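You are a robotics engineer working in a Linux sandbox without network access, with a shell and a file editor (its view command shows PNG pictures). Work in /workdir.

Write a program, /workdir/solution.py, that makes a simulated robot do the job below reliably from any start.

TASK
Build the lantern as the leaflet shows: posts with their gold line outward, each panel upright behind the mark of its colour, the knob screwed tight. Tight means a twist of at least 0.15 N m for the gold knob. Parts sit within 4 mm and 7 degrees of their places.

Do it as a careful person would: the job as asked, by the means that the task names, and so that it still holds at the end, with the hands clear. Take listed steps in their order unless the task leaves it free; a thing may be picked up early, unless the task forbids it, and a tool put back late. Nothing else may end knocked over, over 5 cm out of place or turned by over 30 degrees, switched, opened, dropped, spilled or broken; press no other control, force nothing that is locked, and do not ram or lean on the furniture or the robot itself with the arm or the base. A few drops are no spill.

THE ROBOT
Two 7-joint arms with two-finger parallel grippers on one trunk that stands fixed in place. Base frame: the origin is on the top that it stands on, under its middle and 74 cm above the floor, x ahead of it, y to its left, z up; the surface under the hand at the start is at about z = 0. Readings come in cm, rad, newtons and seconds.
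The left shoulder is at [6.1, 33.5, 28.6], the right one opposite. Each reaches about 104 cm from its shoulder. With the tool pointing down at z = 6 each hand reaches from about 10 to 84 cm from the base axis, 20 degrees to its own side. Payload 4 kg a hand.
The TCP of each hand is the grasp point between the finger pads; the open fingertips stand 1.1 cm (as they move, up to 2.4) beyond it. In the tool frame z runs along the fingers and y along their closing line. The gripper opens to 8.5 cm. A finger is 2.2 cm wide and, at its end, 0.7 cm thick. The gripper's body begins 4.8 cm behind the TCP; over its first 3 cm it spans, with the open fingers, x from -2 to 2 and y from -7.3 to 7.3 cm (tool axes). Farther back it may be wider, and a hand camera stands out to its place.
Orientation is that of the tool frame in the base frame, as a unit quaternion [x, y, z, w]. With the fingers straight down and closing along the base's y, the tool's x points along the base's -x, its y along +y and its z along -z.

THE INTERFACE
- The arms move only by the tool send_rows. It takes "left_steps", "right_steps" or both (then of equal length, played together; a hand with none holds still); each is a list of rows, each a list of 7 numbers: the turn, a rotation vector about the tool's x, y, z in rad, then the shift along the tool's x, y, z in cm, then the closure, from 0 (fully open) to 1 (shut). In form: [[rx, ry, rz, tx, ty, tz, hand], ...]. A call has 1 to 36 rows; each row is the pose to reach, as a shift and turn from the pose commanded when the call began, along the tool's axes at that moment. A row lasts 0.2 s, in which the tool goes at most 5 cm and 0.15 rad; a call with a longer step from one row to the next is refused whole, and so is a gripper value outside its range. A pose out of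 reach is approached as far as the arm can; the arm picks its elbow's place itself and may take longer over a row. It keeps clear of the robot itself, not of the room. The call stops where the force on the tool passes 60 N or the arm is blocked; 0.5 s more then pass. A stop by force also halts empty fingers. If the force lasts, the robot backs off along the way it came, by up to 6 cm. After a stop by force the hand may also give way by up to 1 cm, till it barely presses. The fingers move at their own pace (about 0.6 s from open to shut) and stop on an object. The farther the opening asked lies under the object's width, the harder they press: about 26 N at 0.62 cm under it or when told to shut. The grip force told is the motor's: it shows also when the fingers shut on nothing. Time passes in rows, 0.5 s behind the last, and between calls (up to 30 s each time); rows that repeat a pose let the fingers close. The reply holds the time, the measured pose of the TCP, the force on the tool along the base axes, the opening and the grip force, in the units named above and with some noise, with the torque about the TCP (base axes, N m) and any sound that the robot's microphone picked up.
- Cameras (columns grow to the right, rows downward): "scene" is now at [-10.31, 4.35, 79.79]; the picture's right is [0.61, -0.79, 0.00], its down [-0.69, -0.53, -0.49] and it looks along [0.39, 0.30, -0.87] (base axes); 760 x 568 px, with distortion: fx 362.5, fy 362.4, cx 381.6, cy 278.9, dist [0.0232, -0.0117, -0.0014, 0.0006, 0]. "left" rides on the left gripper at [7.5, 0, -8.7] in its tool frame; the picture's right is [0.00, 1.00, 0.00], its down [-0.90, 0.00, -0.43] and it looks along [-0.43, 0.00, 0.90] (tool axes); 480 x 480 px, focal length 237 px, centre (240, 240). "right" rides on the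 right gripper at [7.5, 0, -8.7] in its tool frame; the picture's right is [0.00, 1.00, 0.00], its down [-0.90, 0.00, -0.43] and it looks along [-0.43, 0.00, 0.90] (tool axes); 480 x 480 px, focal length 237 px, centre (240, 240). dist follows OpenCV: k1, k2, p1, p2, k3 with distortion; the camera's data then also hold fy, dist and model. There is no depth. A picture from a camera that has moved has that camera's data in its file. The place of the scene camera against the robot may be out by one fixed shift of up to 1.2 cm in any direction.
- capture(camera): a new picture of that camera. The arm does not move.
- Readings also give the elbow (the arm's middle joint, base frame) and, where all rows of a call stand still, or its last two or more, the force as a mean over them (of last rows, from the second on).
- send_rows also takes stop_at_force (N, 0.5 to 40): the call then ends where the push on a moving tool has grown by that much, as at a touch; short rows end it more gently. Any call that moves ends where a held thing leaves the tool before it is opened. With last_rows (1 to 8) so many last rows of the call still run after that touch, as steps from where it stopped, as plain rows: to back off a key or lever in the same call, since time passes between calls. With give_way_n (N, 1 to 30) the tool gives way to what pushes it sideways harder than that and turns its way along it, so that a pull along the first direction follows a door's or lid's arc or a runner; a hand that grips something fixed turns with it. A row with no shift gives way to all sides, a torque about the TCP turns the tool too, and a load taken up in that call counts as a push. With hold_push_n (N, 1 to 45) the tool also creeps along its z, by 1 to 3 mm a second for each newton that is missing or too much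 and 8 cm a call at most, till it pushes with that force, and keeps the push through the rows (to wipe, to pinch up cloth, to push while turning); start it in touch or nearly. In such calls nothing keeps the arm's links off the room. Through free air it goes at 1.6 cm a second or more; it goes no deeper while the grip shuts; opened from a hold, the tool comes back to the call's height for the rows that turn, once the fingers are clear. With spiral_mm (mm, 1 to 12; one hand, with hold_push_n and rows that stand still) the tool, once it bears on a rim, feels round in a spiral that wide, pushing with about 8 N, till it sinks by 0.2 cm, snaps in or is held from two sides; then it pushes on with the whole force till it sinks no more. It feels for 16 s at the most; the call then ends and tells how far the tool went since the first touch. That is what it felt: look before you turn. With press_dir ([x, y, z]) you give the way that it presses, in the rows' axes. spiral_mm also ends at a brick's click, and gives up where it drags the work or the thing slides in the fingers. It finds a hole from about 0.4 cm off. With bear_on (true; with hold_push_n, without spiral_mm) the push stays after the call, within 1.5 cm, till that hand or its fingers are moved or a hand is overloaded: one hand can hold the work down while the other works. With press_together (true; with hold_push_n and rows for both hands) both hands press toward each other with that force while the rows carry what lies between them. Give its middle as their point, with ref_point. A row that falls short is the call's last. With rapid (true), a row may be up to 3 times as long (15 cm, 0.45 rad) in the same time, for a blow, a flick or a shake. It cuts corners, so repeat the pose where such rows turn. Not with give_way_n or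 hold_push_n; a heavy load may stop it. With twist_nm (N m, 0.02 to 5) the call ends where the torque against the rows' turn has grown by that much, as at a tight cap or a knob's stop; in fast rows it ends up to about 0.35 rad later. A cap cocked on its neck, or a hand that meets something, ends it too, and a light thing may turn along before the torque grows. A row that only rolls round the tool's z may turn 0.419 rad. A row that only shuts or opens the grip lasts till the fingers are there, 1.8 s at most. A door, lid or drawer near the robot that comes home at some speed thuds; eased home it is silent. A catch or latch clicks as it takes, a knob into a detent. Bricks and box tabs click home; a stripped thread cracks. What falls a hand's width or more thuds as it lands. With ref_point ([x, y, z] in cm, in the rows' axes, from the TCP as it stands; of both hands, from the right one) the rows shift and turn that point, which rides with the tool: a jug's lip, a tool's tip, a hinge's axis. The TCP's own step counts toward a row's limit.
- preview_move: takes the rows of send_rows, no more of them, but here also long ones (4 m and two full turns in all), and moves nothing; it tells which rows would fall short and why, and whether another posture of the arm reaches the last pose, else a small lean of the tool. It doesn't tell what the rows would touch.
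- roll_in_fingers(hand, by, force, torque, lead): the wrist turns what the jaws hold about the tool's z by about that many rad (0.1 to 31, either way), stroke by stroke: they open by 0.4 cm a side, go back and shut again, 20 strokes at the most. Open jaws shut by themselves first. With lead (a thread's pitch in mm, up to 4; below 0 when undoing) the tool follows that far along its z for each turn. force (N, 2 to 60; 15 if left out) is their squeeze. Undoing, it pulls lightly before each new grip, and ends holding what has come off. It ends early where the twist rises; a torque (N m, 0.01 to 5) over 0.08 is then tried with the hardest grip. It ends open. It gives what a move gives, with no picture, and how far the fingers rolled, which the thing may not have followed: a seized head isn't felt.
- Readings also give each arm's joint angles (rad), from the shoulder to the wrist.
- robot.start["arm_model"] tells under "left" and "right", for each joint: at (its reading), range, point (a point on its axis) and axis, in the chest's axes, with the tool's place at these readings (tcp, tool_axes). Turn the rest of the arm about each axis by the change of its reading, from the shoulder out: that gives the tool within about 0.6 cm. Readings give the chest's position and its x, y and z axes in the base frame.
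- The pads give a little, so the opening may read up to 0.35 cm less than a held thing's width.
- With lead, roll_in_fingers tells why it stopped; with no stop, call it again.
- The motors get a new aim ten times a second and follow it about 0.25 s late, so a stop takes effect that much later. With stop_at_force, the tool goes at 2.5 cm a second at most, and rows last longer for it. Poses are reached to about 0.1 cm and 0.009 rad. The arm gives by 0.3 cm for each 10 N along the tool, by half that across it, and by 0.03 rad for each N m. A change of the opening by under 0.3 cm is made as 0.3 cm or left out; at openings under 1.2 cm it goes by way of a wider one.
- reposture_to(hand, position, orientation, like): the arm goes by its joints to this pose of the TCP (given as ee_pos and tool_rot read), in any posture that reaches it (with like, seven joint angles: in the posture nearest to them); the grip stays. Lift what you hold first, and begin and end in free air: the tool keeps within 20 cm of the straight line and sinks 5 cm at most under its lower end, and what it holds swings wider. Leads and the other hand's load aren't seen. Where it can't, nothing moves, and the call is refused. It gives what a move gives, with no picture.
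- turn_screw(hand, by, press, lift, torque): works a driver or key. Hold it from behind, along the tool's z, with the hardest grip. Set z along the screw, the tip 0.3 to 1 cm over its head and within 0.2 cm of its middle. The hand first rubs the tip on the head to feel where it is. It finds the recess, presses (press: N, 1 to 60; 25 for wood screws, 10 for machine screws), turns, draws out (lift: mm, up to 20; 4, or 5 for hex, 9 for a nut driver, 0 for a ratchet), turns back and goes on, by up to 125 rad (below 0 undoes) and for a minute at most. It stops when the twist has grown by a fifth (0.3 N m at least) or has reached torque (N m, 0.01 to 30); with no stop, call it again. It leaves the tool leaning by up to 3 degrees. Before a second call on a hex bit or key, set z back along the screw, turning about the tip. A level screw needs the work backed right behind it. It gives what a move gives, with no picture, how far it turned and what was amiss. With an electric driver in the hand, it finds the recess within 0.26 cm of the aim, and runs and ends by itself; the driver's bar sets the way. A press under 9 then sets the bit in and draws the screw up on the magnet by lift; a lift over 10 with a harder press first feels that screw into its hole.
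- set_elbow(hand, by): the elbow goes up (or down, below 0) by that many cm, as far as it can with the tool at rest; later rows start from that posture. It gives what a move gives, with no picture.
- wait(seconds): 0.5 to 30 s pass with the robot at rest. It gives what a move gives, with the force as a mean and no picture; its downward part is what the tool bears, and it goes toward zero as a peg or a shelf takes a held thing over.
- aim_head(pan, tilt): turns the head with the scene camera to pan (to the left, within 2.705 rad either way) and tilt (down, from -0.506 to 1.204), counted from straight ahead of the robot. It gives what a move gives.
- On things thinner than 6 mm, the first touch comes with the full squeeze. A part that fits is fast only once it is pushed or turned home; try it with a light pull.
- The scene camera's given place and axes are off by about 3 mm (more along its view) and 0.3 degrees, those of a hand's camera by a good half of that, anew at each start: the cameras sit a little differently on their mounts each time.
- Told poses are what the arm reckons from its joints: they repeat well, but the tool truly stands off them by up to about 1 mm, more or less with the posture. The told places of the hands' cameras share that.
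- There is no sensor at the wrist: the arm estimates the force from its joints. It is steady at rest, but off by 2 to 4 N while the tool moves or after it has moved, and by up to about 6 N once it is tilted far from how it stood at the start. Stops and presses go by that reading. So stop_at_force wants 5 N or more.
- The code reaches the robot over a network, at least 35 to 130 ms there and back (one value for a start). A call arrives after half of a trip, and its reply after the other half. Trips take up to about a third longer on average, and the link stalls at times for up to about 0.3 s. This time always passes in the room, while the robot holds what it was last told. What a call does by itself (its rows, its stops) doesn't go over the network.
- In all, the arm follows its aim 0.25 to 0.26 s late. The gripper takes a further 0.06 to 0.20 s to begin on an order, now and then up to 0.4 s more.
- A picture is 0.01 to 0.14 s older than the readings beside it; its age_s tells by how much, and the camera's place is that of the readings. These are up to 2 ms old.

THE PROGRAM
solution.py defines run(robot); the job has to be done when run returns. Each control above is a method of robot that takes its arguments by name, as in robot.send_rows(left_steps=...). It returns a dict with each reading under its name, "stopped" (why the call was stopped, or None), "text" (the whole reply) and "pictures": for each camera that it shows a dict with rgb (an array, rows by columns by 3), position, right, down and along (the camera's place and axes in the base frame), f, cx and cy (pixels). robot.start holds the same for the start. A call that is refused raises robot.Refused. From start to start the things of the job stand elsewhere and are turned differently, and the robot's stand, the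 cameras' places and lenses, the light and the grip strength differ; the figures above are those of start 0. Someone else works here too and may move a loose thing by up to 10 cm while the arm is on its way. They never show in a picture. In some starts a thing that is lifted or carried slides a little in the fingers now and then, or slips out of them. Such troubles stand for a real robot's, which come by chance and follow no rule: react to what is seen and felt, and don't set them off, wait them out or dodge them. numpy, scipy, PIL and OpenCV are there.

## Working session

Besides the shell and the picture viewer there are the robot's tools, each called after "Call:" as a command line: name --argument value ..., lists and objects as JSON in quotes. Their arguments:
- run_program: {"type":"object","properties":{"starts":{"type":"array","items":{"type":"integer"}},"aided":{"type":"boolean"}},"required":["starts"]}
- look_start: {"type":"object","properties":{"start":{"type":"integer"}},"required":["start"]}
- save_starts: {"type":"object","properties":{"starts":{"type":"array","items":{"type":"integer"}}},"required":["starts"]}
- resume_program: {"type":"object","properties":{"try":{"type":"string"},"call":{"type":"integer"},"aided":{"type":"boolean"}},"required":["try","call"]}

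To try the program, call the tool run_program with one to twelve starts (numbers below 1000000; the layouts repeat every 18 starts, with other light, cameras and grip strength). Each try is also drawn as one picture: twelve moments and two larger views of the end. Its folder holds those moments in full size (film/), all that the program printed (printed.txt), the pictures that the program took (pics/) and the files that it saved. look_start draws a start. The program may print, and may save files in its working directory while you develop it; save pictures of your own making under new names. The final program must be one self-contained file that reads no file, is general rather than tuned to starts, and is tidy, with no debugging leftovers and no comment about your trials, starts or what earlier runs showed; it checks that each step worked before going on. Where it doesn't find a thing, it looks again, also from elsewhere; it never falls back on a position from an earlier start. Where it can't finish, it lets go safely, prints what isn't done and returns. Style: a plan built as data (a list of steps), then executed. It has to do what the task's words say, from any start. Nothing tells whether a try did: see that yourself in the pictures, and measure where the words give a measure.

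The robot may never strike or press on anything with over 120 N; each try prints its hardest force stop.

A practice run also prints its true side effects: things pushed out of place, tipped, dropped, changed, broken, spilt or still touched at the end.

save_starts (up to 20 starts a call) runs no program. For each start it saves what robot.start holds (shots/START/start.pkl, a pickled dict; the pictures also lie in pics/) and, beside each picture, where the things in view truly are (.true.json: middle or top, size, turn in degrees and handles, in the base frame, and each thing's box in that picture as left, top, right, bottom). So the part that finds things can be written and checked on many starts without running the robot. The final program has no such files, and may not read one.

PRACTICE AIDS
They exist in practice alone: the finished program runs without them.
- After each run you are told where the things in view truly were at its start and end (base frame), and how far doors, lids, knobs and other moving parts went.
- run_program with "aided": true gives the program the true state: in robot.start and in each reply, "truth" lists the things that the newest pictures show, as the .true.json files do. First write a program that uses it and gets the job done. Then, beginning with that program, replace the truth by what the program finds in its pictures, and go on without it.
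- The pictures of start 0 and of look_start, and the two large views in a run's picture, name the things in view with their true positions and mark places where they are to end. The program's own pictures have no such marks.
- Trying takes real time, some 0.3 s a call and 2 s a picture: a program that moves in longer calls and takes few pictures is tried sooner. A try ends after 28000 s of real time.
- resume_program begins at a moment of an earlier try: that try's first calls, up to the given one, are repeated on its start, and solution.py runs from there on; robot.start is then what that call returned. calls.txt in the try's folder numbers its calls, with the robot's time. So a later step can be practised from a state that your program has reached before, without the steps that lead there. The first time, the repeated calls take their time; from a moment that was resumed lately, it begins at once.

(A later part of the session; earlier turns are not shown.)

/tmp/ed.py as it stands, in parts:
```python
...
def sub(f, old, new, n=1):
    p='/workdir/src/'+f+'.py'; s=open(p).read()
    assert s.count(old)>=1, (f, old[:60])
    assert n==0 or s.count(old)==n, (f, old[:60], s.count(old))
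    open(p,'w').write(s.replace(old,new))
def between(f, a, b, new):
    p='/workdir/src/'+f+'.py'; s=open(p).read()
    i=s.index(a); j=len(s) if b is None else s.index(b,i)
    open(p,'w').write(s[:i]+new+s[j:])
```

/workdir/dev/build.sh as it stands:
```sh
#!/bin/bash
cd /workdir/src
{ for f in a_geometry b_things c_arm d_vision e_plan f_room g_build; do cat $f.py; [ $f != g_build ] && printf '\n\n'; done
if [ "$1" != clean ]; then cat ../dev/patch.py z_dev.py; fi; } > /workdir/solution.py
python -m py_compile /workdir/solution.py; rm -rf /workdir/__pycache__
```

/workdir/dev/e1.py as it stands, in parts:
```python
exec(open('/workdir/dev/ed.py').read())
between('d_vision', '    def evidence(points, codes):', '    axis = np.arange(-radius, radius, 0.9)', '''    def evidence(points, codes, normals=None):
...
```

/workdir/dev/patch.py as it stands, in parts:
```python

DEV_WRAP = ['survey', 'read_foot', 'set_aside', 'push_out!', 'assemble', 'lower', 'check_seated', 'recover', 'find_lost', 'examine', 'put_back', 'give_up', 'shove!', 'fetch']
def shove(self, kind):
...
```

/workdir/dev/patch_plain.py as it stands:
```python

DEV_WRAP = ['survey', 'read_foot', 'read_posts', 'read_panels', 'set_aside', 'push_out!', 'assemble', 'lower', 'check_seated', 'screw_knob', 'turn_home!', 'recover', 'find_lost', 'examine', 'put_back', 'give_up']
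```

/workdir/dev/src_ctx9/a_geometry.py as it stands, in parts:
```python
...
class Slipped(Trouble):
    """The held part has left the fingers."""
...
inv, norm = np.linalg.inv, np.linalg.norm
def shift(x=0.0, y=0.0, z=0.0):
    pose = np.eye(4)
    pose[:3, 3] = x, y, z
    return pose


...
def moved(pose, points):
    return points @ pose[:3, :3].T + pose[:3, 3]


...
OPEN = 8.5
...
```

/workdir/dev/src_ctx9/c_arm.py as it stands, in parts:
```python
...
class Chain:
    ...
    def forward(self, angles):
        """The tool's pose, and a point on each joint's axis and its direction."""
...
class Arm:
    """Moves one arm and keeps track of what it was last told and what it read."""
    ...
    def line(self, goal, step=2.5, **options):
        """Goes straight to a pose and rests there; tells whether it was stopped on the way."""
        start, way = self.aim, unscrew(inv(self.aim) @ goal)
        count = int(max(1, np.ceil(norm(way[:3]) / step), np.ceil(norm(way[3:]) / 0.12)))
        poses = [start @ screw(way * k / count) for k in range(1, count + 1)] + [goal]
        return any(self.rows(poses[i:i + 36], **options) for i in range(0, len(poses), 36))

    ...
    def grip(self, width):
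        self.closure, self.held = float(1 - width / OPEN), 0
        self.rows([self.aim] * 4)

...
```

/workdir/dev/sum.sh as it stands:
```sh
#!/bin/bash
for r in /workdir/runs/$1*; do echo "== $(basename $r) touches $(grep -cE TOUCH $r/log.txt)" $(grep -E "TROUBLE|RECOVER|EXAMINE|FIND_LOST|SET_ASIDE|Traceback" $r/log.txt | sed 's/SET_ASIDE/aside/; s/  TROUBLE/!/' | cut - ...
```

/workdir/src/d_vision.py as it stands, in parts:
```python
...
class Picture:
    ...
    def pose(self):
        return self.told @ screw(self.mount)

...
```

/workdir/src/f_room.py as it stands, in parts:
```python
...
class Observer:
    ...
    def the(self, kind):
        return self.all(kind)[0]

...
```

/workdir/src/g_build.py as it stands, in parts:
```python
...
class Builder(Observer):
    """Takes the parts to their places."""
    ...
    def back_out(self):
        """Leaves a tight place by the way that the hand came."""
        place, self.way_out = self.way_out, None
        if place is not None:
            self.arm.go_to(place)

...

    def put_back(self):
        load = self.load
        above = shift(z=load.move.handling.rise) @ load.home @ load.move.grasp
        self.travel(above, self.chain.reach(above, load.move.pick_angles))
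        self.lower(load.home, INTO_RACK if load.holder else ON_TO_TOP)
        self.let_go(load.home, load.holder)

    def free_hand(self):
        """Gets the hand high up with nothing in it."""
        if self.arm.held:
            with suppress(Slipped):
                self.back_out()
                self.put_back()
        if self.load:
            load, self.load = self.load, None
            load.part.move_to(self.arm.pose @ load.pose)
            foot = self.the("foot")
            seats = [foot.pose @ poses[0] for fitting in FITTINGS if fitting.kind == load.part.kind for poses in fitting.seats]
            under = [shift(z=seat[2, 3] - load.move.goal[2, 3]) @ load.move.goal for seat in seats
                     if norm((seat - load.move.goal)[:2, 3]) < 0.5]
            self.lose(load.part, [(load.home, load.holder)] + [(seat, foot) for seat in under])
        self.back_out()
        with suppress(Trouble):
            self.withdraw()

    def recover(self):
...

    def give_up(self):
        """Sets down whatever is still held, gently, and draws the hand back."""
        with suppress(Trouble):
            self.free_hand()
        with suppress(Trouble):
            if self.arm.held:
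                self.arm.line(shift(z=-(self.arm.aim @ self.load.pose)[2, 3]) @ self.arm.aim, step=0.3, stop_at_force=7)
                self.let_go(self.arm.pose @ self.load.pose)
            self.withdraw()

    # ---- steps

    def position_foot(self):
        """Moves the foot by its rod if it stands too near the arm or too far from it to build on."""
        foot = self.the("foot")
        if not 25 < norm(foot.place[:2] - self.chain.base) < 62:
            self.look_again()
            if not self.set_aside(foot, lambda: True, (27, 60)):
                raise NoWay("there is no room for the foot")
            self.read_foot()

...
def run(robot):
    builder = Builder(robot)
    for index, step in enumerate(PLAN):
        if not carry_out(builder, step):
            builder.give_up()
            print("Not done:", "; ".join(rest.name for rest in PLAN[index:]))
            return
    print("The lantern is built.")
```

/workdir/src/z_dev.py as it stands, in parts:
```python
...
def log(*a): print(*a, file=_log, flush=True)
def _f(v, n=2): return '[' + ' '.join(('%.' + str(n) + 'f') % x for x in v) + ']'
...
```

View /workdir/runs/036_start17/film.png

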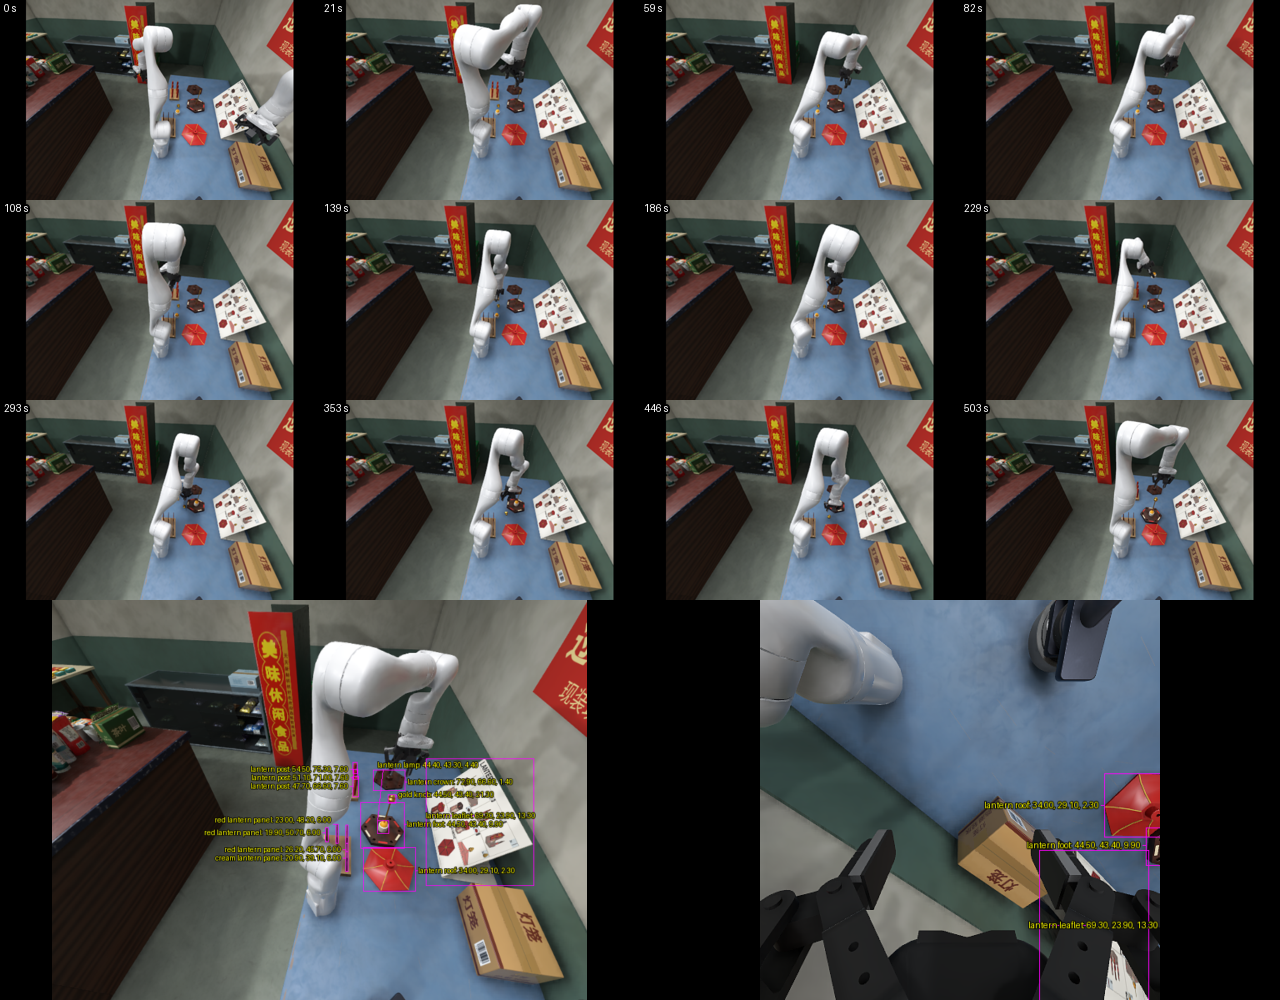

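```bash
cd /workdir; for s in 10 12 2; do echo == $s; grep -E "SHOVE|PUSH|TROUBLE|ASIDE|pinch|TOUCH|RECOVER|PUT_BACK|FETCH|EXAMINE" runs/036_start$s/log.txt | cut -c1-140; done
```

```text
== 10
SHOVE #33 lamp
PUSH_OUT #33 lamp
  SHOVE lamp to post rack [5.92 6.00 0.00] from [40.48 63.95 2.40]
  SHOVED [45.97 69.35 2.40] tilt 0
SHOVE #57 knob
PUSH_OUT #57 knob
  SHOVE knob to panel rack [-3.51 -5.35 0.00] from [34.40 53.37 1.35]
  SHOVED [31.04 49.13 1.35] tilt 90
  pinch lamp t233 w 3.81 lean 36 roll 0
   #110 send t298 [51.77 48.31 5.54] e [-0.03 -0.06 0.72] F [-0 -1 2] w 3.81 TOUCH
FETCH #117
PUSH_OUT #117 knob
  PUSHED [26.39 52.94 1.16] tilt 111
SET_ASIDE #136 knob
  pinch knob t387 w 2.73 lean -90 roll 0
   #150 send t398 [30.67 58.54 3.26] e [-0.00 -0.02 0.79] F [-0 0 2] w 2.73 TOUCH
SET_ASIDE #157 knob
  pinch knob t427 w 2.79 lean -45 roll 0
   #174 send t443 [30.77 57.89 2.59] e [-0.04 -0.03 0.79] F [-0 0 2] w 2.79 TOUCH
  pinch knob t470 w 2.79 lean 0 roll 0
   #201 send t485 [52.02 47.87 22.45] e [-0.01 0.04 0.80] F [2 0 1] w 2.76 TOUCH
PUT_BACK #201
   #206 send t494 [30.00 58.96 2.82] e [0.02 0.01 0.91] F [-1 -0 0] w 2.76 TOUCH
== 12
SHOVE #32 lamp
PUSH_OUT #32 lamp
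  SHOVE lamp to foot [1.26 -4.29 0.00] from [41.38 61.81 2.40]
  SHOVED [42.29 58.19 2.40] tilt 0
SHOVE #53 knob
PUSH_OUT #53 knob
  SHOVE knob to foot [5.38 -1.85 0.00] from [33.76 54.99 1.35]
  SHOVED [37.99 53.08 1.35] tilt 90
  pinch lamp t222 w 3.89 lean 40 roll 0
   #103 send t279 [47.94 49.21 4.81] e [0.03 0.03 0.85] F [-0 2 -1] w 3.84 TOUCH
FETCH #110
PUSH_OUT #110 knob
  PUSHED [32.55 54.58 1.16] tilt 111
SET_ASIDE #129 knob
  pinch knob t372 w 2.8 lean -70 roll 0
   #143 send t381 [32.01 55.92 3.07] e [0.02 -0.01 0.85] F [0 1 1] w 2.8 TOUCH
SET_ASIDE #150 knob
  pinch knob t408 w 2.8 lean -45 roll 0
   #165 send t425 [30.91 57.90 2.60] e [-0.03 -0.03 0.89] F [-1 2 0] w 2.69 TOUCH
  pinch knob t453 w 2.69 lean 0 roll 0
   #196 send t476 [48.13 48.45 22.48] e [-0.04 -0.03 0.79] F [2 -0 0] w 2.69 TOUCH
PUT_BACK #196
   #201 send t489 [32.00 57.01 2.82] e [-0.00 0.03 0.86] F [1 -0 0] w 2.69 TOUCH
== 2
SHOVE #32 lamp
PUSH_OUT #32 lamp
  SHOVE lamp to foot [2.96 -0.38 0.00] from [40.29 51.03 2.40]
  SHOVED [42.69 50.56 2.40] tilt 0
SHOVE #56 knob
PUSH_OUT #56 knob
  SHOVE knob to panel rack [-5.11 -6.54 0.00] from [35.51 56.26 1.35]
  SHOVED [30.65 50.34 1.35] tilt 90
  pinch lamp t221 w 3.81 lean 40 roll 0
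   #105 send t279 [53.74 48.61 5.04] e [0.04 0.01 0.90] F [-2 2 2] w 3.81 TOUCH
FETCH #112
PUSH_OUT #112 knob
  PUSHED [28.19 53.28 1.16] tilt 111
SET_ASIDE #132 knob
  pinch knob t384 w 2.69 lean -70 roll 0
   #146 send t393 [30.94 58.22 3.40] e [-0.00 0.05 0.88] F [-1 2 1] w 2.69 TOUCH
SET_ASIDE #153 knob
  pinch knob t420 w 2.8 lean -45 roll 0
   #169 send t437 [30.96 58.01 2.58] e [0.02 0.03 0.71] F [0 1 1] w 2.8 TOUCH
  pinch knob t467 w 2.8 lean 0 roll 0
   #198 send t487 [54.05 48.05 22.44] e [-0.10 -0.00 0.82] F [-2 0 0] w 2.8 TOUCH
PUT_BACK #198
  TROUBLE put_back the arm fell short of its aim
  TROUBLE fetch the arm fell short of its aim
RECOVER #199
PUT_BACK #201
   #206 send t500 [30.05 59.05 2.74] e [0.00 0.06 0.84] F [-1 0 2] w 2.72 TOUCH
FETCH #226
  pinch knob t575 w 2.63 lean 0 roll 0
   #254 send t598 [53.94 47.13 22.45] e [-0.03 -0.08 0.79] F [-2 1 1] w 2.63 TOUCH
PUT_BACK #254
   #259 send t608 [29.99 59.06 2.77] e [0.02 0.01 0.83] F [-0 0 2] w 2.63 TOUCH
```

```bash
cd /workdir; python - <<'E'
exec(open('/workdir/dev/ed.py').read())
between('g_build', '    def free_hand(self):', '        if self.load:\n            load, self.load = self.load, None', '''    def set_down(self):
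        """Lowers the held part gently on to whatever is under it and opens the fingers."""
        height = moved(self.arm.aim @ self.load.pose, self.load.part.shape.solid.corners)[:, 2].min()
        self.way_out = self.arm.aim[:3, 3]
        self.arm.line(shift(z=-height) @ self.arm.aim, step=0.3, stop_at_force=7)
        self.arm.grip(self.load.move.handling.opening)

    def free_hand(self):
        """Gets the hand high up with nothing in it."""
        for way in (self.put_back, self.set_down):
            if self.arm.held:
                with suppress(Trouble):
                    way()
''')
sub('g_build', '''    def put_back(self):
        load = self.load
''', '''    def put_back(self):
        """Takes the held part back to where it came from."""
        load = self.load
        self.back_out()
''')
between('g_build', '    def give_up(self):', '    # ---- steps\n\n    def position_foot', '')
sub('g_build', '''            builder.give_up()
''', '''            with suppress(Trouble):
                builder.free_hand()
''')
E
cat dev/ed.py; sed -n '/# ---- getting over troubles/,/def position_foot/p' src/g_build.py
```

```text
import re
def sub(f, old, new, n=1):
    p='/workdir/src/'+f+'.py'; s=open(p).read()
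    assert s.count(old)>=1, (f, old[:60])
    assert n==0 or s.count(old)==n, (f, old[:60], s.count(old))
    open(p,'w').write(s.replace(old,new))
def between(f, a, b, new):
    p='/workdir/src/'+f+'.py'; s=open(p).read()
    i=s.index(a); j=len(s) if b is None else s.index(b,i)
    open(p,'w').write(s[:i]+new+s[j:])
    # ---- getting over troubles

    def put_back(self):
        """Takes the held part back to where it came from."""
        load = self.load
        self.back_out()
        above = shift(z=load.move.handling.rise) @ load.home @ load.move.grasp
        self.travel(above, self.chain.reach(above, load.move.pick_angles))
        self.lower(load.home, INTO_RACK if load.holder else ON_TO_TOP)
        self.let_go(load.home, load.holder)

    def set_down(self):
        """Lowers the held part gently on to whatever is under it and opens the fingers."""
        height = moved(self.arm.aim @ self.load.pose, self.load.part.shape.solid.corners)[:, 2].min()
        self.way_out = self.arm.aim[:3, 3]
        self.arm.line(shift(z=-height) @ self.arm.aim, step=0.3, stop_at_force=7)
        self.arm.grip(self.load.move.handling.opening)

    def free_hand(self):
        """Gets the hand high up with nothing in it."""
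        for way in (self.put_back, self.set_down):
            if self.arm.held:
                with suppress(Trouble):
                    way()
        if self.load:
            load, self.load = self.load, None
            load.part.move_to(self.arm.pose @ load.pose)
            foot = self.the("foot")
            seats = [foot.pose @ poses[0] for fitting in FITTINGS if fitting.kind == load.part.kind for poses in fitting.seats]
            under = [shift(z=seat[2, 3] - load.move.goal[2, 3]) @ load.move.goal for seat in seats
                     if norm((seat - load.move.goal)[:2, 3]) < 0.5]
            self.lose(load.part, [(load.home, load.holder)] + [(seat, foot) for seat in under])
        self.back_out()
        with suppress(Trouble):
            self.withdraw()

    def recover(self):
        self.variety += 1
        self.free_hand()
        if self.things:
            self.look_again()

    # ---- steps

    def position_foot(self):
```

```bash
cd /workdir; sed -i "s/'give_up'/'set_down'/; s/'push_out!'/'push_out'/" dev/patch_plain.py; cp dev/patch_plain.py dev/patch.py; dev/build.sh; cat dev/patch.py; sed -i 's/SET_ASIDE|Traceback/SET_ASIDE|PUSH_OUT|SET_DOWN|Traceback/' dev/sum.sh
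```

```text
DEV_WRAP = ['survey', 'read_foot', 'read_posts', 'read_panels', 'set_aside', 'push_out', 'assemble', 'lower', 'check_seated', 'screw_knob', 'turn_home!', 'recover', 'find_lost', 'examine', 'put_back', 'set_down']
```

Call:
run_program --starts '[133,103,104,105,106,107]' --aided true

```text
start 133: the program ran to its end; ended at 1542 s after 629 calls; force stops 0; side effects: none; picture: runs/037_start133/film.png
truly, at the start (base frame, cm): lantern foot middle [55.2, 49.8, 9.9], turned 70.0 degrees; lantern lamp middle [67.4, 87.1, 2.4], turned 173.0 degrees; lantern post middle [61.3, 82.3, 7.6], turned 136.0 degrees; red lantern panel middle [27.2, 57.8, 6.0], turned -136.0 degrees; lantern post middle [57.5, 78.4, 7.6], turned 136.0 degrees; cream lantern panel middle [21.2, 52.0, 6.0], turned -136.0 degrees; lantern post middle [53.7, 74.5, 7.6], turned 136.0 degrees; red lantern panel middle [30.0, 55.0, 6.0], turned -136.0 degrees; lantern post middle [64.9, 78.8, 7.6], turned 136.0 degrees; cream lantern panel middle [24.0, 49.1, 6.0], turned -136.0 degrees; lantern post middle [61.1, 74.9, 7.6], turned 136.0 degrees; red lantern panel middle [32.8, 52.1, 6.0], turned -136.0 degrees; lantern post middle [57.2, 71.0, 7.6], turned 136.0 degrees; cream lantern panel middle [26.8, 46.2, 6.0], turned -136.0 degrees; lantern crown middle [74.1, 67.4, 1.4], turned -126.0 degrees; lantern roof middle [34.1, 28.4, 2.3], turned -53.0 degrees
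truly, at the end (base frame, cm): lantern foot middle [55.2, 49.9, 9.9], turned 69.0 degrees; lantern post middle [48.2, 48.8, 7.4], turned -171.0 degrees; cream lantern panel middle [49.4, 52.1, 7.4], turned -112.0 degrees; lantern post middle [50.7, 55.4, 7.4], turned 130.0 degrees; cream lantern panel middle [56.1, 43.8, 7.4], turned 9.0 degrees; lantern post middle [59.6, 44.4, 7.4], turned -51.0 degrees; red lantern panel middle [50.3, 45.9, 7.4], turned -51.0 degrees; lantern post middle [52.7, 43.3, 7.4], turned -111.0 degrees; lantern crown middle [55.2, 49.9, 14.4], turned -171.0 degrees; lantern roof middle [55.2, 49.9, 16.8], turned -53.0 degrees; gold knob middle [55.2, 49.9, 20.7], turned -96.0 degrees; lantern leaflet middle [78.9, 40.9, 13.3], turned -133.0 degrees; post holder middle [59.2, 76.7, 1.1], turned -134.0 degrees; panel holder middle [27.0, 51.9, 1.1], turned -136.0 degrees
The lantern is built.

start 103: the program ran to its end; ended at 1442 s after 599 calls; force stops 0; side effects: none; picture: runs/037_start103/film.png
truly, at the start (base frame, cm): lantern foot middle [50.1, 48.5, 9.9], turned -61.0 degrees; lantern lamp middle [41.4, 65.9, 2.4], turned -166.0 degrees; lantern post middle [51.1, 81.5, 7.6], turned 134.0 degrees; red lantern panel middle [22.8, 50.8, 6.0], turned -145.0 degrees; lantern post middle [47.1, 77.7, 7.6], turned 134.0 degrees; cream lantern panel middle [16.0, 45.9, 6.0], turned -145.0 degrees; lantern post middle [43.2, 73.8, 7.6], turned 134.0 degrees; red lantern panel middle [25.1, 47.5, 6.0], turned -145.0 degrees; lantern post middle [54.6, 78.0, 7.6], turned 134.0 degrees; cream lantern panel middle [18.3, 42.7, 6.0], turned -145.0 degrees; lantern post middle [50.6, 74.1, 7.6], turned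 134.0 degrees; red lantern panel middle [27.4, 44.2, 6.0], turned -145.0 degrees; lantern post middle [46.7, 70.3, 7.6], turned 134.0 degrees; cream lantern panel middle [20.6, 39.4, 6.0], turned -145.0 degrees; lantern crown middle [80.9, 60.8, 1.4], turned 170.0 degrees; lantern roof middle [35.2, 27.0, 2.3], turned -110.0 degrees
truly, at the end (base frame, cm): lantern foot middle [50.1, 48.5, 9.9], turned -61.0 degrees; lantern post middle [46.4, 42.5, 7.4], turned -121.0 degrees; lantern post middle [43.0, 48.6, 7.4], turned 178.0 degrees; cream lantern panel middle [44.8, 51.7, 7.4], turned -120.0 degrees; lantern post middle [53.5, 42.3, 7.4], turned -60.0 degrees; red lantern panel middle [44.6, 45.5, 7.4], turned -61.0 degrees; lantern post middle [46.7, 54.7, 7.4], turned 118.0 degrees; cream lantern panel middle [50.0, 42.3, 7.4], turned 179.0 degrees; lantern crown middle [50.2, 48.5, 14.4], turned 119.0 degrees; lantern roof middle [50.1, 48.5, 16.8], turned 179.0 degrees; gold knob middle [50.1, 48.5, 20.7], turned -129.0 degrees; lantern leaflet middle [66.8, 25.4, 13.3], turned -135.0 degrees; lantern carton middle [43.7, -4.8, 6.0], turned -132.0 degrees; post holder middle [48.8, 76.0, 1.1], turned -136.0 degrees; panel holder middle [21.8, 44.8, 1.1], turned -145.0 degrees
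The lantern is built.

start 104: the program ran to its end; ended at 1536 s after 635 calls; force stops 0; side effects: none; picture: runs/037_start104/film.png
truly, at the start (base frame, cm): lantern foot middle [50.4, 49.4, 9.9], turned 35.0 degrees; lantern lamp middle [42.5, 64.9, 2.4], turned 107.0 degrees; lantern post middle [58.0, 85.2, 7.6], turned 136.0 degrees; red lantern panel middle [21.8, 47.9, 6.0], turned -113.0 degrees; lantern post middle [54.2, 81.2, 7.6], turned 136.0 degrees; cream lantern panel middle [18.5, 40.1, 6.0], turned -113.0 degrees; lantern post middle [50.4, 77.2, 7.6], turned 136.0 degrees; red lantern panel middle [25.5, 46.4, 6.0], turned -113.0 degrees; cream lantern panel middle [22.2, 38.6, 6.0], turned -113.0 degrees; lantern post middle [57.8, 77.7, 7.6], turned 136.0 degrees; red lantern panel middle [29.2, 44.8, 6.0], turned -113.0 degrees; lantern post middle [54.0, 73.8, 7.6], turned 136.0 degrees; cream lantern panel middle [25.9, 37.1, 6.0], turned -113.0 degrees; lantern crown middle [75.8, 71.4, 1.4], turned -93.0 degrees; lantern roof middle [36.5, 25.1, 2.3], turned 55.0 degrees; gold knob middle [35.5, 59.8, 1.7], turned -168.0 degrees
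truly, at the end (base frame, cm): lantern foot middle [50.4, 49.4, 9.9], turned 35.0 degrees; lantern post middle [44.6, 45.4, 7.4], turned -145.0 degrees; lantern post middle [44.0, 52.4, 7.4], turned 156.0 degrees; lantern post middle [56.8, 46.5, 7.4], turned -24.0 degrees; cream lantern panel middle [47.7, 43.7, 7.4], turned 156.0 degrees; lantern post middle [56.1, 53.5, 7.4], turned 35.0 degrees; red lantern panel middle [44.2, 48.9, 7.4], turned -85.0 degrees; lantern post middle [51.1, 42.4, 7.4], turned -85.0 degrees; cream lantern panel middle [56.6, 50.0, 7.4], turned 95.0 degrees; lantern crown middle [50.4, 49.4, 14.4], turned -85.0 degrees; lantern roof middle [50.4, 49.4, 16.8], turned 35.0 degrees; gold knob middle [50.4, 49.4, 20.7], turned -132.0 degrees; lantern leaflet middle [70.2, 26.7, 13.3], turned -137.0 degrees; lantern carton middle [43.7, -4.8, 6.0], turned -132.0 degrees; panel holder middle [24.0, 42.4, 1.1], turned -112.0 degrees; post holder middle [55.9, 79.5, 1.1], turned -134.0 degrees
put on the crown: the fingers did not close on the crown as expected
The lantern is built.

start 105: the program ran to its end; ended at 1713 s after 700 calls; force stops 0; side effects: none; picture: runs/037_start105/film.png
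truly, at the start (base frame, cm): lantern foot middle [56.8, 49.8, 9.9], turned -148.0 degrees; lantern lamp middle [39.5, 71.9, 2.4], turned 1.0 degrees; lantern post middle [56.9, 85.0, 7.6], turned 151.0 degrees; red lantern panel middle [35.5, 63.0, 6.0], turned -135.0 degrees; lantern post middle [54.2, 80.2, 7.6], turned 151.0 degrees; cream lantern panel middle [29.6, 57.1, 6.0], turned -135.0 degrees; lantern post middle [51.6, 75.4, 7.6], turned 151.0 degrees; red lantern panel middle [38.3, 60.2, 6.0], turned -135.0 degrees; lantern post middle [61.3, 82.5, 7.6], turned 151.0 degrees; cream lantern panel middle [32.4, 54.2, 6.0], turned -135.0 degrees; lantern post middle [58.6, 77.7, 7.6], turned 151.0 degrees; red lantern panel middle [41.2, 57.4, 6.0], turned -135.0 degrees; lantern post middle [55.9, 72.9, 7.6], turned 151.0 degrees; cream lantern panel middle [35.3, 51.4, 6.0], turned -135.0 degrees; lantern crown middle [80.7, 71.9, 1.4], turned -162.0 degrees; lantern roof middle [37.5, 30.3, 2.3], turned -150.0 degrees
truly, at the end (base frame, cm): lantern foot middle [56.8, 49.8, 9.9], turned -148.0 degrees; lantern post middle [50.8, 46.1, 7.4], turned -149.0 degrees; cream lantern panel middle [50.6, 49.7, 7.4], turned -88.0 degrees; lantern post middle [50.6, 53.2, 7.4], turned 152.0 degrees; red lantern panel middle [53.9, 44.4, 7.4], turned -28.0 degrees; lantern post middle [57.1, 42.8, 7.4], turned -89.0 degrees; lantern crown middle [56.9, 49.9, 14.4], turned 152.0 degrees; lantern roof middle [56.9, 49.8, 16.8], turned -88.0 degrees; gold knob middle [56.8, 49.8, 20.7], turned 51.0 degrees; lantern leaflet middle [77.7, 32.3, 13.3], turned -136.0 degrees; panel holder middle [35.5, 57.0, 1.1], turned -135.0 degrees; post holder middle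 [56.3, 79.0, 1.1], turned -119.0 degrees
screw the knob tight: the part slipped out of the fingers
The lantern is built.

start 106: the program ran to its end; ended at 1417 s after 581 calls; force stops 0; side effects: none; picture: runs/037_start106/film.png
truly, at the start (base frame, cm): lantern foot middle [47.1, 42.0, 9.9], turned 123.0 degrees; lantern lamp middle [43.4, 67.5, 2.4], turned -136.0 degrees; lantern post middle [58.5, 86.8, 7.6], turned 129.0 degrees; red lantern panel middle [21.7, 51.4, 6.0], turned -125.0 degrees; lantern post middle [54.2, 83.4, 7.6], turned 129.0 degrees; lantern post middle [49.9, 79.9, 7.6], turned 129.0 degrees; red lantern panel middle [25.0, 49.2, 6.0], turned -125.0 degrees; lantern post middle [61.6, 82.9, 7.6], turned 129.0 degrees; cream lantern panel middle [20.2, 42.3, 6.0], turned -125.0 degrees; lantern post middle [57.3, 79.5, 7.6], turned 129.0 degrees; red lantern panel middle [28.3, 46.9, 6.0], turned -125.0 degrees; lantern post middle [53.0, 76.0, 7.6], turned 129.0 degrees; cream lantern panel middle [23.5, 40.0, 6.0], turned -125.0 degrees; lantern crown middle [70.8, 63.5, 1.4], turned 173.0 degrees; lantern roof middle [37.7, 17.0, 2.3], turned 42.0 degrees; gold knob middle [38.1, 59.8, 1.7], turned -138.0 degrees
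truly, at the end (base frame, cm): lantern foot middle [47.0, 42.0, 9.9], turned 123.0 degrees; red lantern panel middle [41.5, 44.9, 7.4], turned -117.0 degrees; lantern post middle [43.9, 35.8, 7.4], turned -117.0 degrees; lantern post middle [40.0, 41.7, 7.4], turned -176.0 degrees; red lantern panel middle [47.4, 35.8, 7.4], turned 3.0 degrees; lantern post middle [50.9, 36.1, 7.4], turned -56.0 degrees; lantern post middle [43.2, 48.0, 7.4], turned 124.0 degrees; cream lantern panel middle [41.8, 38.6, 7.4], turned -57.0 degrees; lantern crown middle [47.1, 42.1, 14.4], turned 123.0 degrees; lantern roof middle [47.0, 42.1, 16.8], turned 3.0 degrees; gold knob middle [47.0, 42.0, 20.7], turned -129.0 degrees; lantern leaflet middle [73.9, 31.8, 13.3], turned -131.0 degrees; lantern carton middle [43.7, -4.8, 6.0], turned -132.0 degrees; panel holder middle [22.8, 45.6, 1.1], turned -125.0 degrees
The lantern is built.

start 107: the program ran to its end; ended at 1567 s after 657 calls; force stops 0; side effects: none; picture: runs/037_start107/film.png
truly, at the start (base frame, cm): lantern foot middle [56.3, 49.3, 9.9], turned 161.0 degrees; lantern lamp middle [36.3, 51.9, 2.4], turned 138.0 degrees; lantern post middle [50.5, 78.4, 7.6], turned 142.0 degrees; red lantern panel middle [19.9, 50.7, 6.0], turned -129.0 degrees; lantern post middle [47.1, 74.0, 7.6], turned 142.0 degrees; lantern post middle [43.7, 69.7, 7.6], turned 142.0 degrees; red lantern panel middle [23.0, 48.2, 6.0], turned -129.0 degrees; lantern post middle [54.5, 75.3, 7.6], turned 142.0 degrees; lantern post middle [51.1, 71.0, 7.6], turned 142.0 degrees; red lantern panel middle [26.2, 45.7, 6.0], turned -129.0 degrees; lantern post middle [47.7, 66.6, 7.6], turned 142.0 degrees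; cream lantern panel middle [20.9, 39.1, 6.0], turned -129.0 degrees; lantern crown middle [72.9, 66.6, 1.4], turned 33.0 degrees; lantern roof middle [34.0, 29.1, 2.3], turned 148.0 degrees; gold knob middle [41.8, 57.2, 1.3], turned -33.0 degrees; lantern carton middle [43.7, -4.8, 6.0], turned -132.0 degrees
truly, at the end (base frame, cm): lantern foot middle [56.2, 49.4, 9.9], turned 161.0 degrees; lantern post middle [50.9, 44.7, 7.4], turned -139.0 degrees; lantern post middle [49.5, 51.7, 7.4], turned 162.0 degrees; red lantern panel middle [50.1, 48.1, 7.4], turned -79.0 degrees; cream lantern panel middle [54.1, 43.4, 7.4], turned 161.0 degrees; lantern post middle [57.5, 42.5, 7.4], turned -79.0 degrees; lantern crown middle [56.2, 49.4, 14.4], turned -19.0 degrees; lantern roof middle [56.2, 49.4, 16.8], turned -139.0 degrees; gold knob middle [56.2, 49.4, 20.7], turned 142.0 degrees; lantern leaflet middle [69.3, 23.9, 13.3], turned -134.0 degrees; lantern carton middle [43.7, -4.8, 6.0], turned -132.0 degrees; post holder middle [49.0, 72.6, 1.1], turned -128.0 degrees
The lantern is built.
```

```bash
cd /workdir; dev/sum.sh 037; grep -n -B14 -A6 "TROUBLE" runs/037_start104/log.txt | cut -c1-170 | head -60; ls runs/037_start104
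```

```text
== 037_start103 touches 10
== 037_start104 touches 13 ! assemble the fingers did not close on the crown as expected RECOVER #510
== 037_start105 touches 12 ! screw_knob the part slipped out of the fingers RECOVER #575 FIND_LOST #593 aside #602 knob aside #628 knob
== 037_start106 touches 10
== 037_start107 touches 13 aside #449 panel aside #572 knob aside #595 knob
== 037_start133 touches 11 aside #40 lamp
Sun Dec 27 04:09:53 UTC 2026
386-  best foot [134, 135] [0.60 0.38 0.37] d [-0.00 0.00 0.00] [0 0 -0] z 0.00 T [0.05 0.01 0.05] yaw -0.5 tilt 0/0
387-  fit panel [134, 135] s0.67 d [0.00 -0.00 -0.04] [6 -2 29] z 1.96 T [-0.05 0.06 0.04] yaw -1.1 tilt 0/0
388-ASSEMBLE #501 crown
389- moves crown ['3.5@-24'] q [-0.51 1.13 0.00 0.92 -0.03 0.67 0.07] [-0.07 0.53 0.00 1.72 0.52 0.96 -1.91] 0.2s
390-  fit crown [136, 137] s0.30 d [0.01 0.08 0.00] [0 0 13] z 0.00 T [0.43 0.28 0.00] yaw -0.2 tilt 0/0
391-  search crown 0.81 [74.9 71.0 0.0]
392-  fit crown [136, 137] s0.19 d [0.07 -0.08 0.00] [0 0 -21] z 0.00 T [0.86 0.46 0.00] yaw -6.8 tilt 0/0
393-  fit crown [136, 137] s0.14 d [0.22 0.06 0.00] [0 0 2] z 0.00 T [0.99 -1.04 0.00] yaw 23.9 tilt 0/0
394-  fit crown [136, 137] s0.20 d [0.06 0.05 0.00] [0 0 4] z 0.00 T [-0.00 1.50 0.00] yaw 17.0 tilt 0/0
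395-  fit crown [136, 137] s0.29 d [0.02 -0.10 0.00] [0 0 22] z 0.00 T [-0.95 -0.42 0.00] yaw -0.3 tilt 0/0
396-  fit crown [136, 137] s0.12 d [-0.03 0.01 0.00] [0 0 -35] z 0.00 T [2.68 2.85 0.00] yaw 4.2 tilt 0/0
397-  best crown [136, 137] [0.89] d [0.58 0.72 0.00] [0 0 -113] z 0.00 T [0.02 0.08 0.00] yaw -0.3 tilt 0/0
398-  best crown [136, 137] [0.89 0.37 0.31] d [0.00 0.00 0.00] [0 0 -0] z 0.00 T [0.02 0.08 0.00] yaw -0.3 tilt 0/0
399-  pinch crown t1099 w 0.0 lean -24 roll 0
400:  TROUBLE assemble the fingers did not close on the crown as expected
401-RECOVER #510
402-  fit roof [143, 144] s0.83 d [0.22 -0.11 0.00] [0 0 -0] z 0.00 T [0.10 0.05 0.00] yaw 0.5 tilt 0/0
403-  fit foot [143, 144] s0.67 d [0.07 -0.04 0.00] [0 0 0] z 0.00 T [-0.00 0.07 0.05] yaw -0.5 tilt 0/0
404-  search foot 0.54 [50.6 49.4 0.0]
405-  fit foot [143, 144] s0.87 d [-0.15 -0.14 0.00] [0 0 15] z 0.00 T [-0.01 0.05 0.05] yaw -0.4 tilt 0/0
406-  best foot [143, 144] [0.67 0.67] d [-0.00 -0.02 0.00] [0 0 2] z 0.00 T [-0.00 0.07 0.05] yaw -0.5 tilt 0/0
calls.txt
film
film.png
log.txt
pics
pics.pkl
printed.txt
solution.py
```

```bash
cd /workdir; grep -n -A22 "^RECOVER" runs/037_start104/log.txt | grep crown | cut -c1-150; dev/build.sh clean; wc solution.py; python - <<'E'
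import ast,collections,re
src=open('/workdir/solution.py').read(); t=ast.parse(src)
defs=[];uses=collections.Counter()
for n in ast.walk(t):
    if isinstance(n,(ast.FunctionDef,ast.ClassDef)): defs.append(n.name)
    elif isinstance(n,ast.Name):
        if isinstance(n.ctx,ast.Load): uses[n.id]+=1
        else: defs.append(n.id)
    elif isinstance(n,ast.Attribute):
        if isinstance(n.ctx,ast.Load): uses[n.attr]+=1
        else: defs.append(n.attr)
    elif isinstance(n,ast.alias): defs.append((n.asname or n.name))
    elif isinstance(n,ast.arg): defs.append(n.arg)
print(sorted({d for d in defs if not uses[d]}))
print(max(map(len,src.split('\n'))), sum(len(l)>130 for l in src.split('\n')))
for i,l in enumerate(src.split('\n')):
    if len(l)>132: print(i+1,len(l),l.strip()[:100])
E
python -m pyflakes solution.py 2>&1 | head
```

```text
408-  fit crown [143, 144] s0.21 d [-0.09 -0.15 0.00] [0 0 27] z 0.00 T [-5.42 -4.94 0.00] yaw -1.8 tilt 0/0
409-  agree crown -0.13
410-  search crown 0.93 [70.3 66.1 0.0]
411-  fit crown [143, 144] s0.73 d [-0.03 -0.02 0.00] [0 0 -40] z 0.00 T [-0.02 0.17 0.00] yaw 0.4 tilt 0/0
412-  fit crown [143, 144] s0.30 d [0.70 0.63 0.00] [0 0 57] z 0.00 T [0.36 0.98 0.00] yaw -21.3 tilt 0/0
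413-  fit crown [143, 144] s0.29 d [0.57 -0.25 0.00] [0 0 -9] z 0.00 T [1.08 0.22 0.00] yaw -29.2 tilt 0/0
414-  fit crown [143, 144] s0.29 d [-0.28 0.14 0.00] [0 0 -45] z 0.00 T [3.38 1.87 0.00] yaw 0.5 tilt 0/0
415-  fit crown [143, 144] s0.33 d [1.27 -0.24 0.00] [0 0 -29] z 0.00 T [0.69 -0.69 0.00] yaw 8.9 tilt 0/0
416-  fit crown [143, 144] s0.24 d [0.12 -0.35 0.00] [0 0 -46] z 0.00 T [2.35 -1.66 0.00] yaw 9.4 tilt 0/0
417-  agree crown -0.09
418-  best crown [143, 144] [0.73 0.00] d [0.00 0.00 0.00] [0 0 -1] z 0.00 T [-0.02 0.17 0.00] yaw 0.5 tilt 0/0
419-  best crown [143, 144] [0.74 0.73 0.73] d [-0.00 -0.00 0.00] [0 0 0] z 0.00 T [-0.02 0.17 0.00] yaw 0.5 tilt 0/0
423-ASSEMBLE #528 crown
  1922  12066 100587 solution.py
['_', 'run']
142 14
253 133 lines = [(a, b, first, second, (first + second) * contrasts[0]) for piece in pieces for a, b, first,
751 134 return evidence(probes[:count] @ axes + places[:, None, :3], colours[:count], thing.shape.normals[fe
1011 140 aim = np.clip(start + (goal - start) * rng.random() + rng.normal(size=7) * 0.6, self.chain.low + 0.1
1031 133 blocked = next(((i, j) for i, j in zip(path, path[1:]) if not clear(tuple(nodes[i]), tuple(nodes[j])
1090 140 if angles is not None and space_without.follow([(stop, 0) for stop in along + [along[-1] @ shift(z=-
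1266 135 leans, play = ((0, 0.05, -0.05), (0.2, 0.05, 0, 0.03, 0, 0.005)) if part.kind == "panel" else ((0,),
1276 134 strips = moved(part.pose, np.array([[(0.6, y, z) for y in np.linspace(-0.3, 0.3, 9)] for z in np.ara
1289 142 return fit(part, pictures, self.standing([part]) + [part], play, part.pose @ shift(*part.shape.solid
1342 136 leans = [np.eye(4)] + [spin(axis, lean) for axis in (X, Y) for lean in (0.1, -0.1, 0.2, -0.2) if par
python3.13: No module named pyflakes
```

```bash
cd /workdir; cp -r src dev/src_ctx11; cat > dev/patch_drop2.py <<'E'

DEV_WRAP = ['survey', 'read_foot', 'read_posts', 'read_panels', 'set_aside', 'push_out', 'assemble', 'lower', 'check_seated', 'screw_knob', 'recover', 'find_lost', 'examine', 'put_back', 'set_down']
_F = dict(mode=None, done=set(), rng=None)
_take, _rows, _swing = Builder.take, Arm.rows, Arm.swing
def take(self, move, drop):
    if _F['rng'] is None:
        _F['rng'] = np.random.default_rng(int(abs(self.mount).sum() * 1e6)); _F['panels'] = set(_F['rng'].choice(6, 2, replace=False))
    kind = move.part.kind
    k = sum(p.kind == kind for p in self.the('foot').load)
    if (kind in ('crown', 'roof') or kind == 'panel' and k in _F['panels']) and (kind, k) not in _F['done']:
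        _F['done'].add((kind, k)); _F['mode'] = 'lift' if _F['rng'].random() < 0.25 and kind == 'panel' else 'transit'
    try: _take(self, move, drop)
    finally: _F['mode'] = None
Builder.take = take
def _drop(arm, way):
    log('  INJECT', _F['mode'], _f(arm.pose[:3, 3])); _F['mode'] = None
    arm.closure = 1 - (arm.width + 0.8) / OPEN; arm.held = 0
    _rows(arm, [shift(*way * k) @ arm.aim for k in range(1, 5)])
    raise Slipped('injected')
def swing(self, angles, pose=None, halvings=2):
    rng = _F['rng']
    if _F['mode'] == 'transit' and self.held and (pose is not None or rng.random() < 0.5):
        at = self.angles; mid = at + (angles - at) * rng.uniform(0.1, 0.85)
        _swing(self, mid); way = (self.chain.forward(mid + 0.05 * (angles - at))[0] - self.chain.forward(mid)[0])[:3, 3]
        _drop(self, way / norm(way) * 0.7)
    _swing(self, angles, pose, halvings)
def rows(self, poses, **o):
    rng = _F['rng']
    if _F['mode'] == 'lift' and self.held and len(poses) > 5:
        _rows(self, poses[:rng.integers(1, len(poses) - 1)]); _drop(self, np.r_[rng.normal(size=2) * 0.1, 0.4])
    return _rows(self, poses, **o)
Arm.swing, Arm.rows = swing, rows
E
cp dev/patch_drop2.py dev/patch.py; dev/build.sh; sed -i 's/SET_ASIDE|PUSH_OUT/INJECT|SET_ASIDE|PUSH_OUT/' dev/sum.sh; for r in runs/03[127]*; do grep -H -B3 "left the tool" $r/log.txt | grep -E "left the tool|pinch" | cut -c1-170; done
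```

```text
runs/032_start101/log.txt-  pinch roof t1142 w 3.00 lean 12
runs/032_start101/log.txt:   #539 send t1144 [38.88 32.93 8.00] e [0.06 0.01 0.02] F [0 -0 -2] w 0.0 stopped in row 4 (left hand): the held thing left the tool; the comma
runs/032_start97/log.txt-  pinch post t424 w 1.56 lean -18
runs/032_start97/log.txt:   #183 repo t430 [51.71 73.69 32.51] e [1.73 1.59 -0.06] F [2 1 0] w 0.0 heard: thud stopped (left hand): the held thing left the tool; the comm
runs/037_start105/log.txt-  pinch knob t1266 w 2.81 lean 0 roll 0
runs/037_start105/log.txt:   #575 repo t1271 [49.60 67.38 20.62] e [0.69 0.58 -5.13] F [-2 1 2] w 0.0 heard: thud stopped (left hand): the held thing left the tool; the c
```

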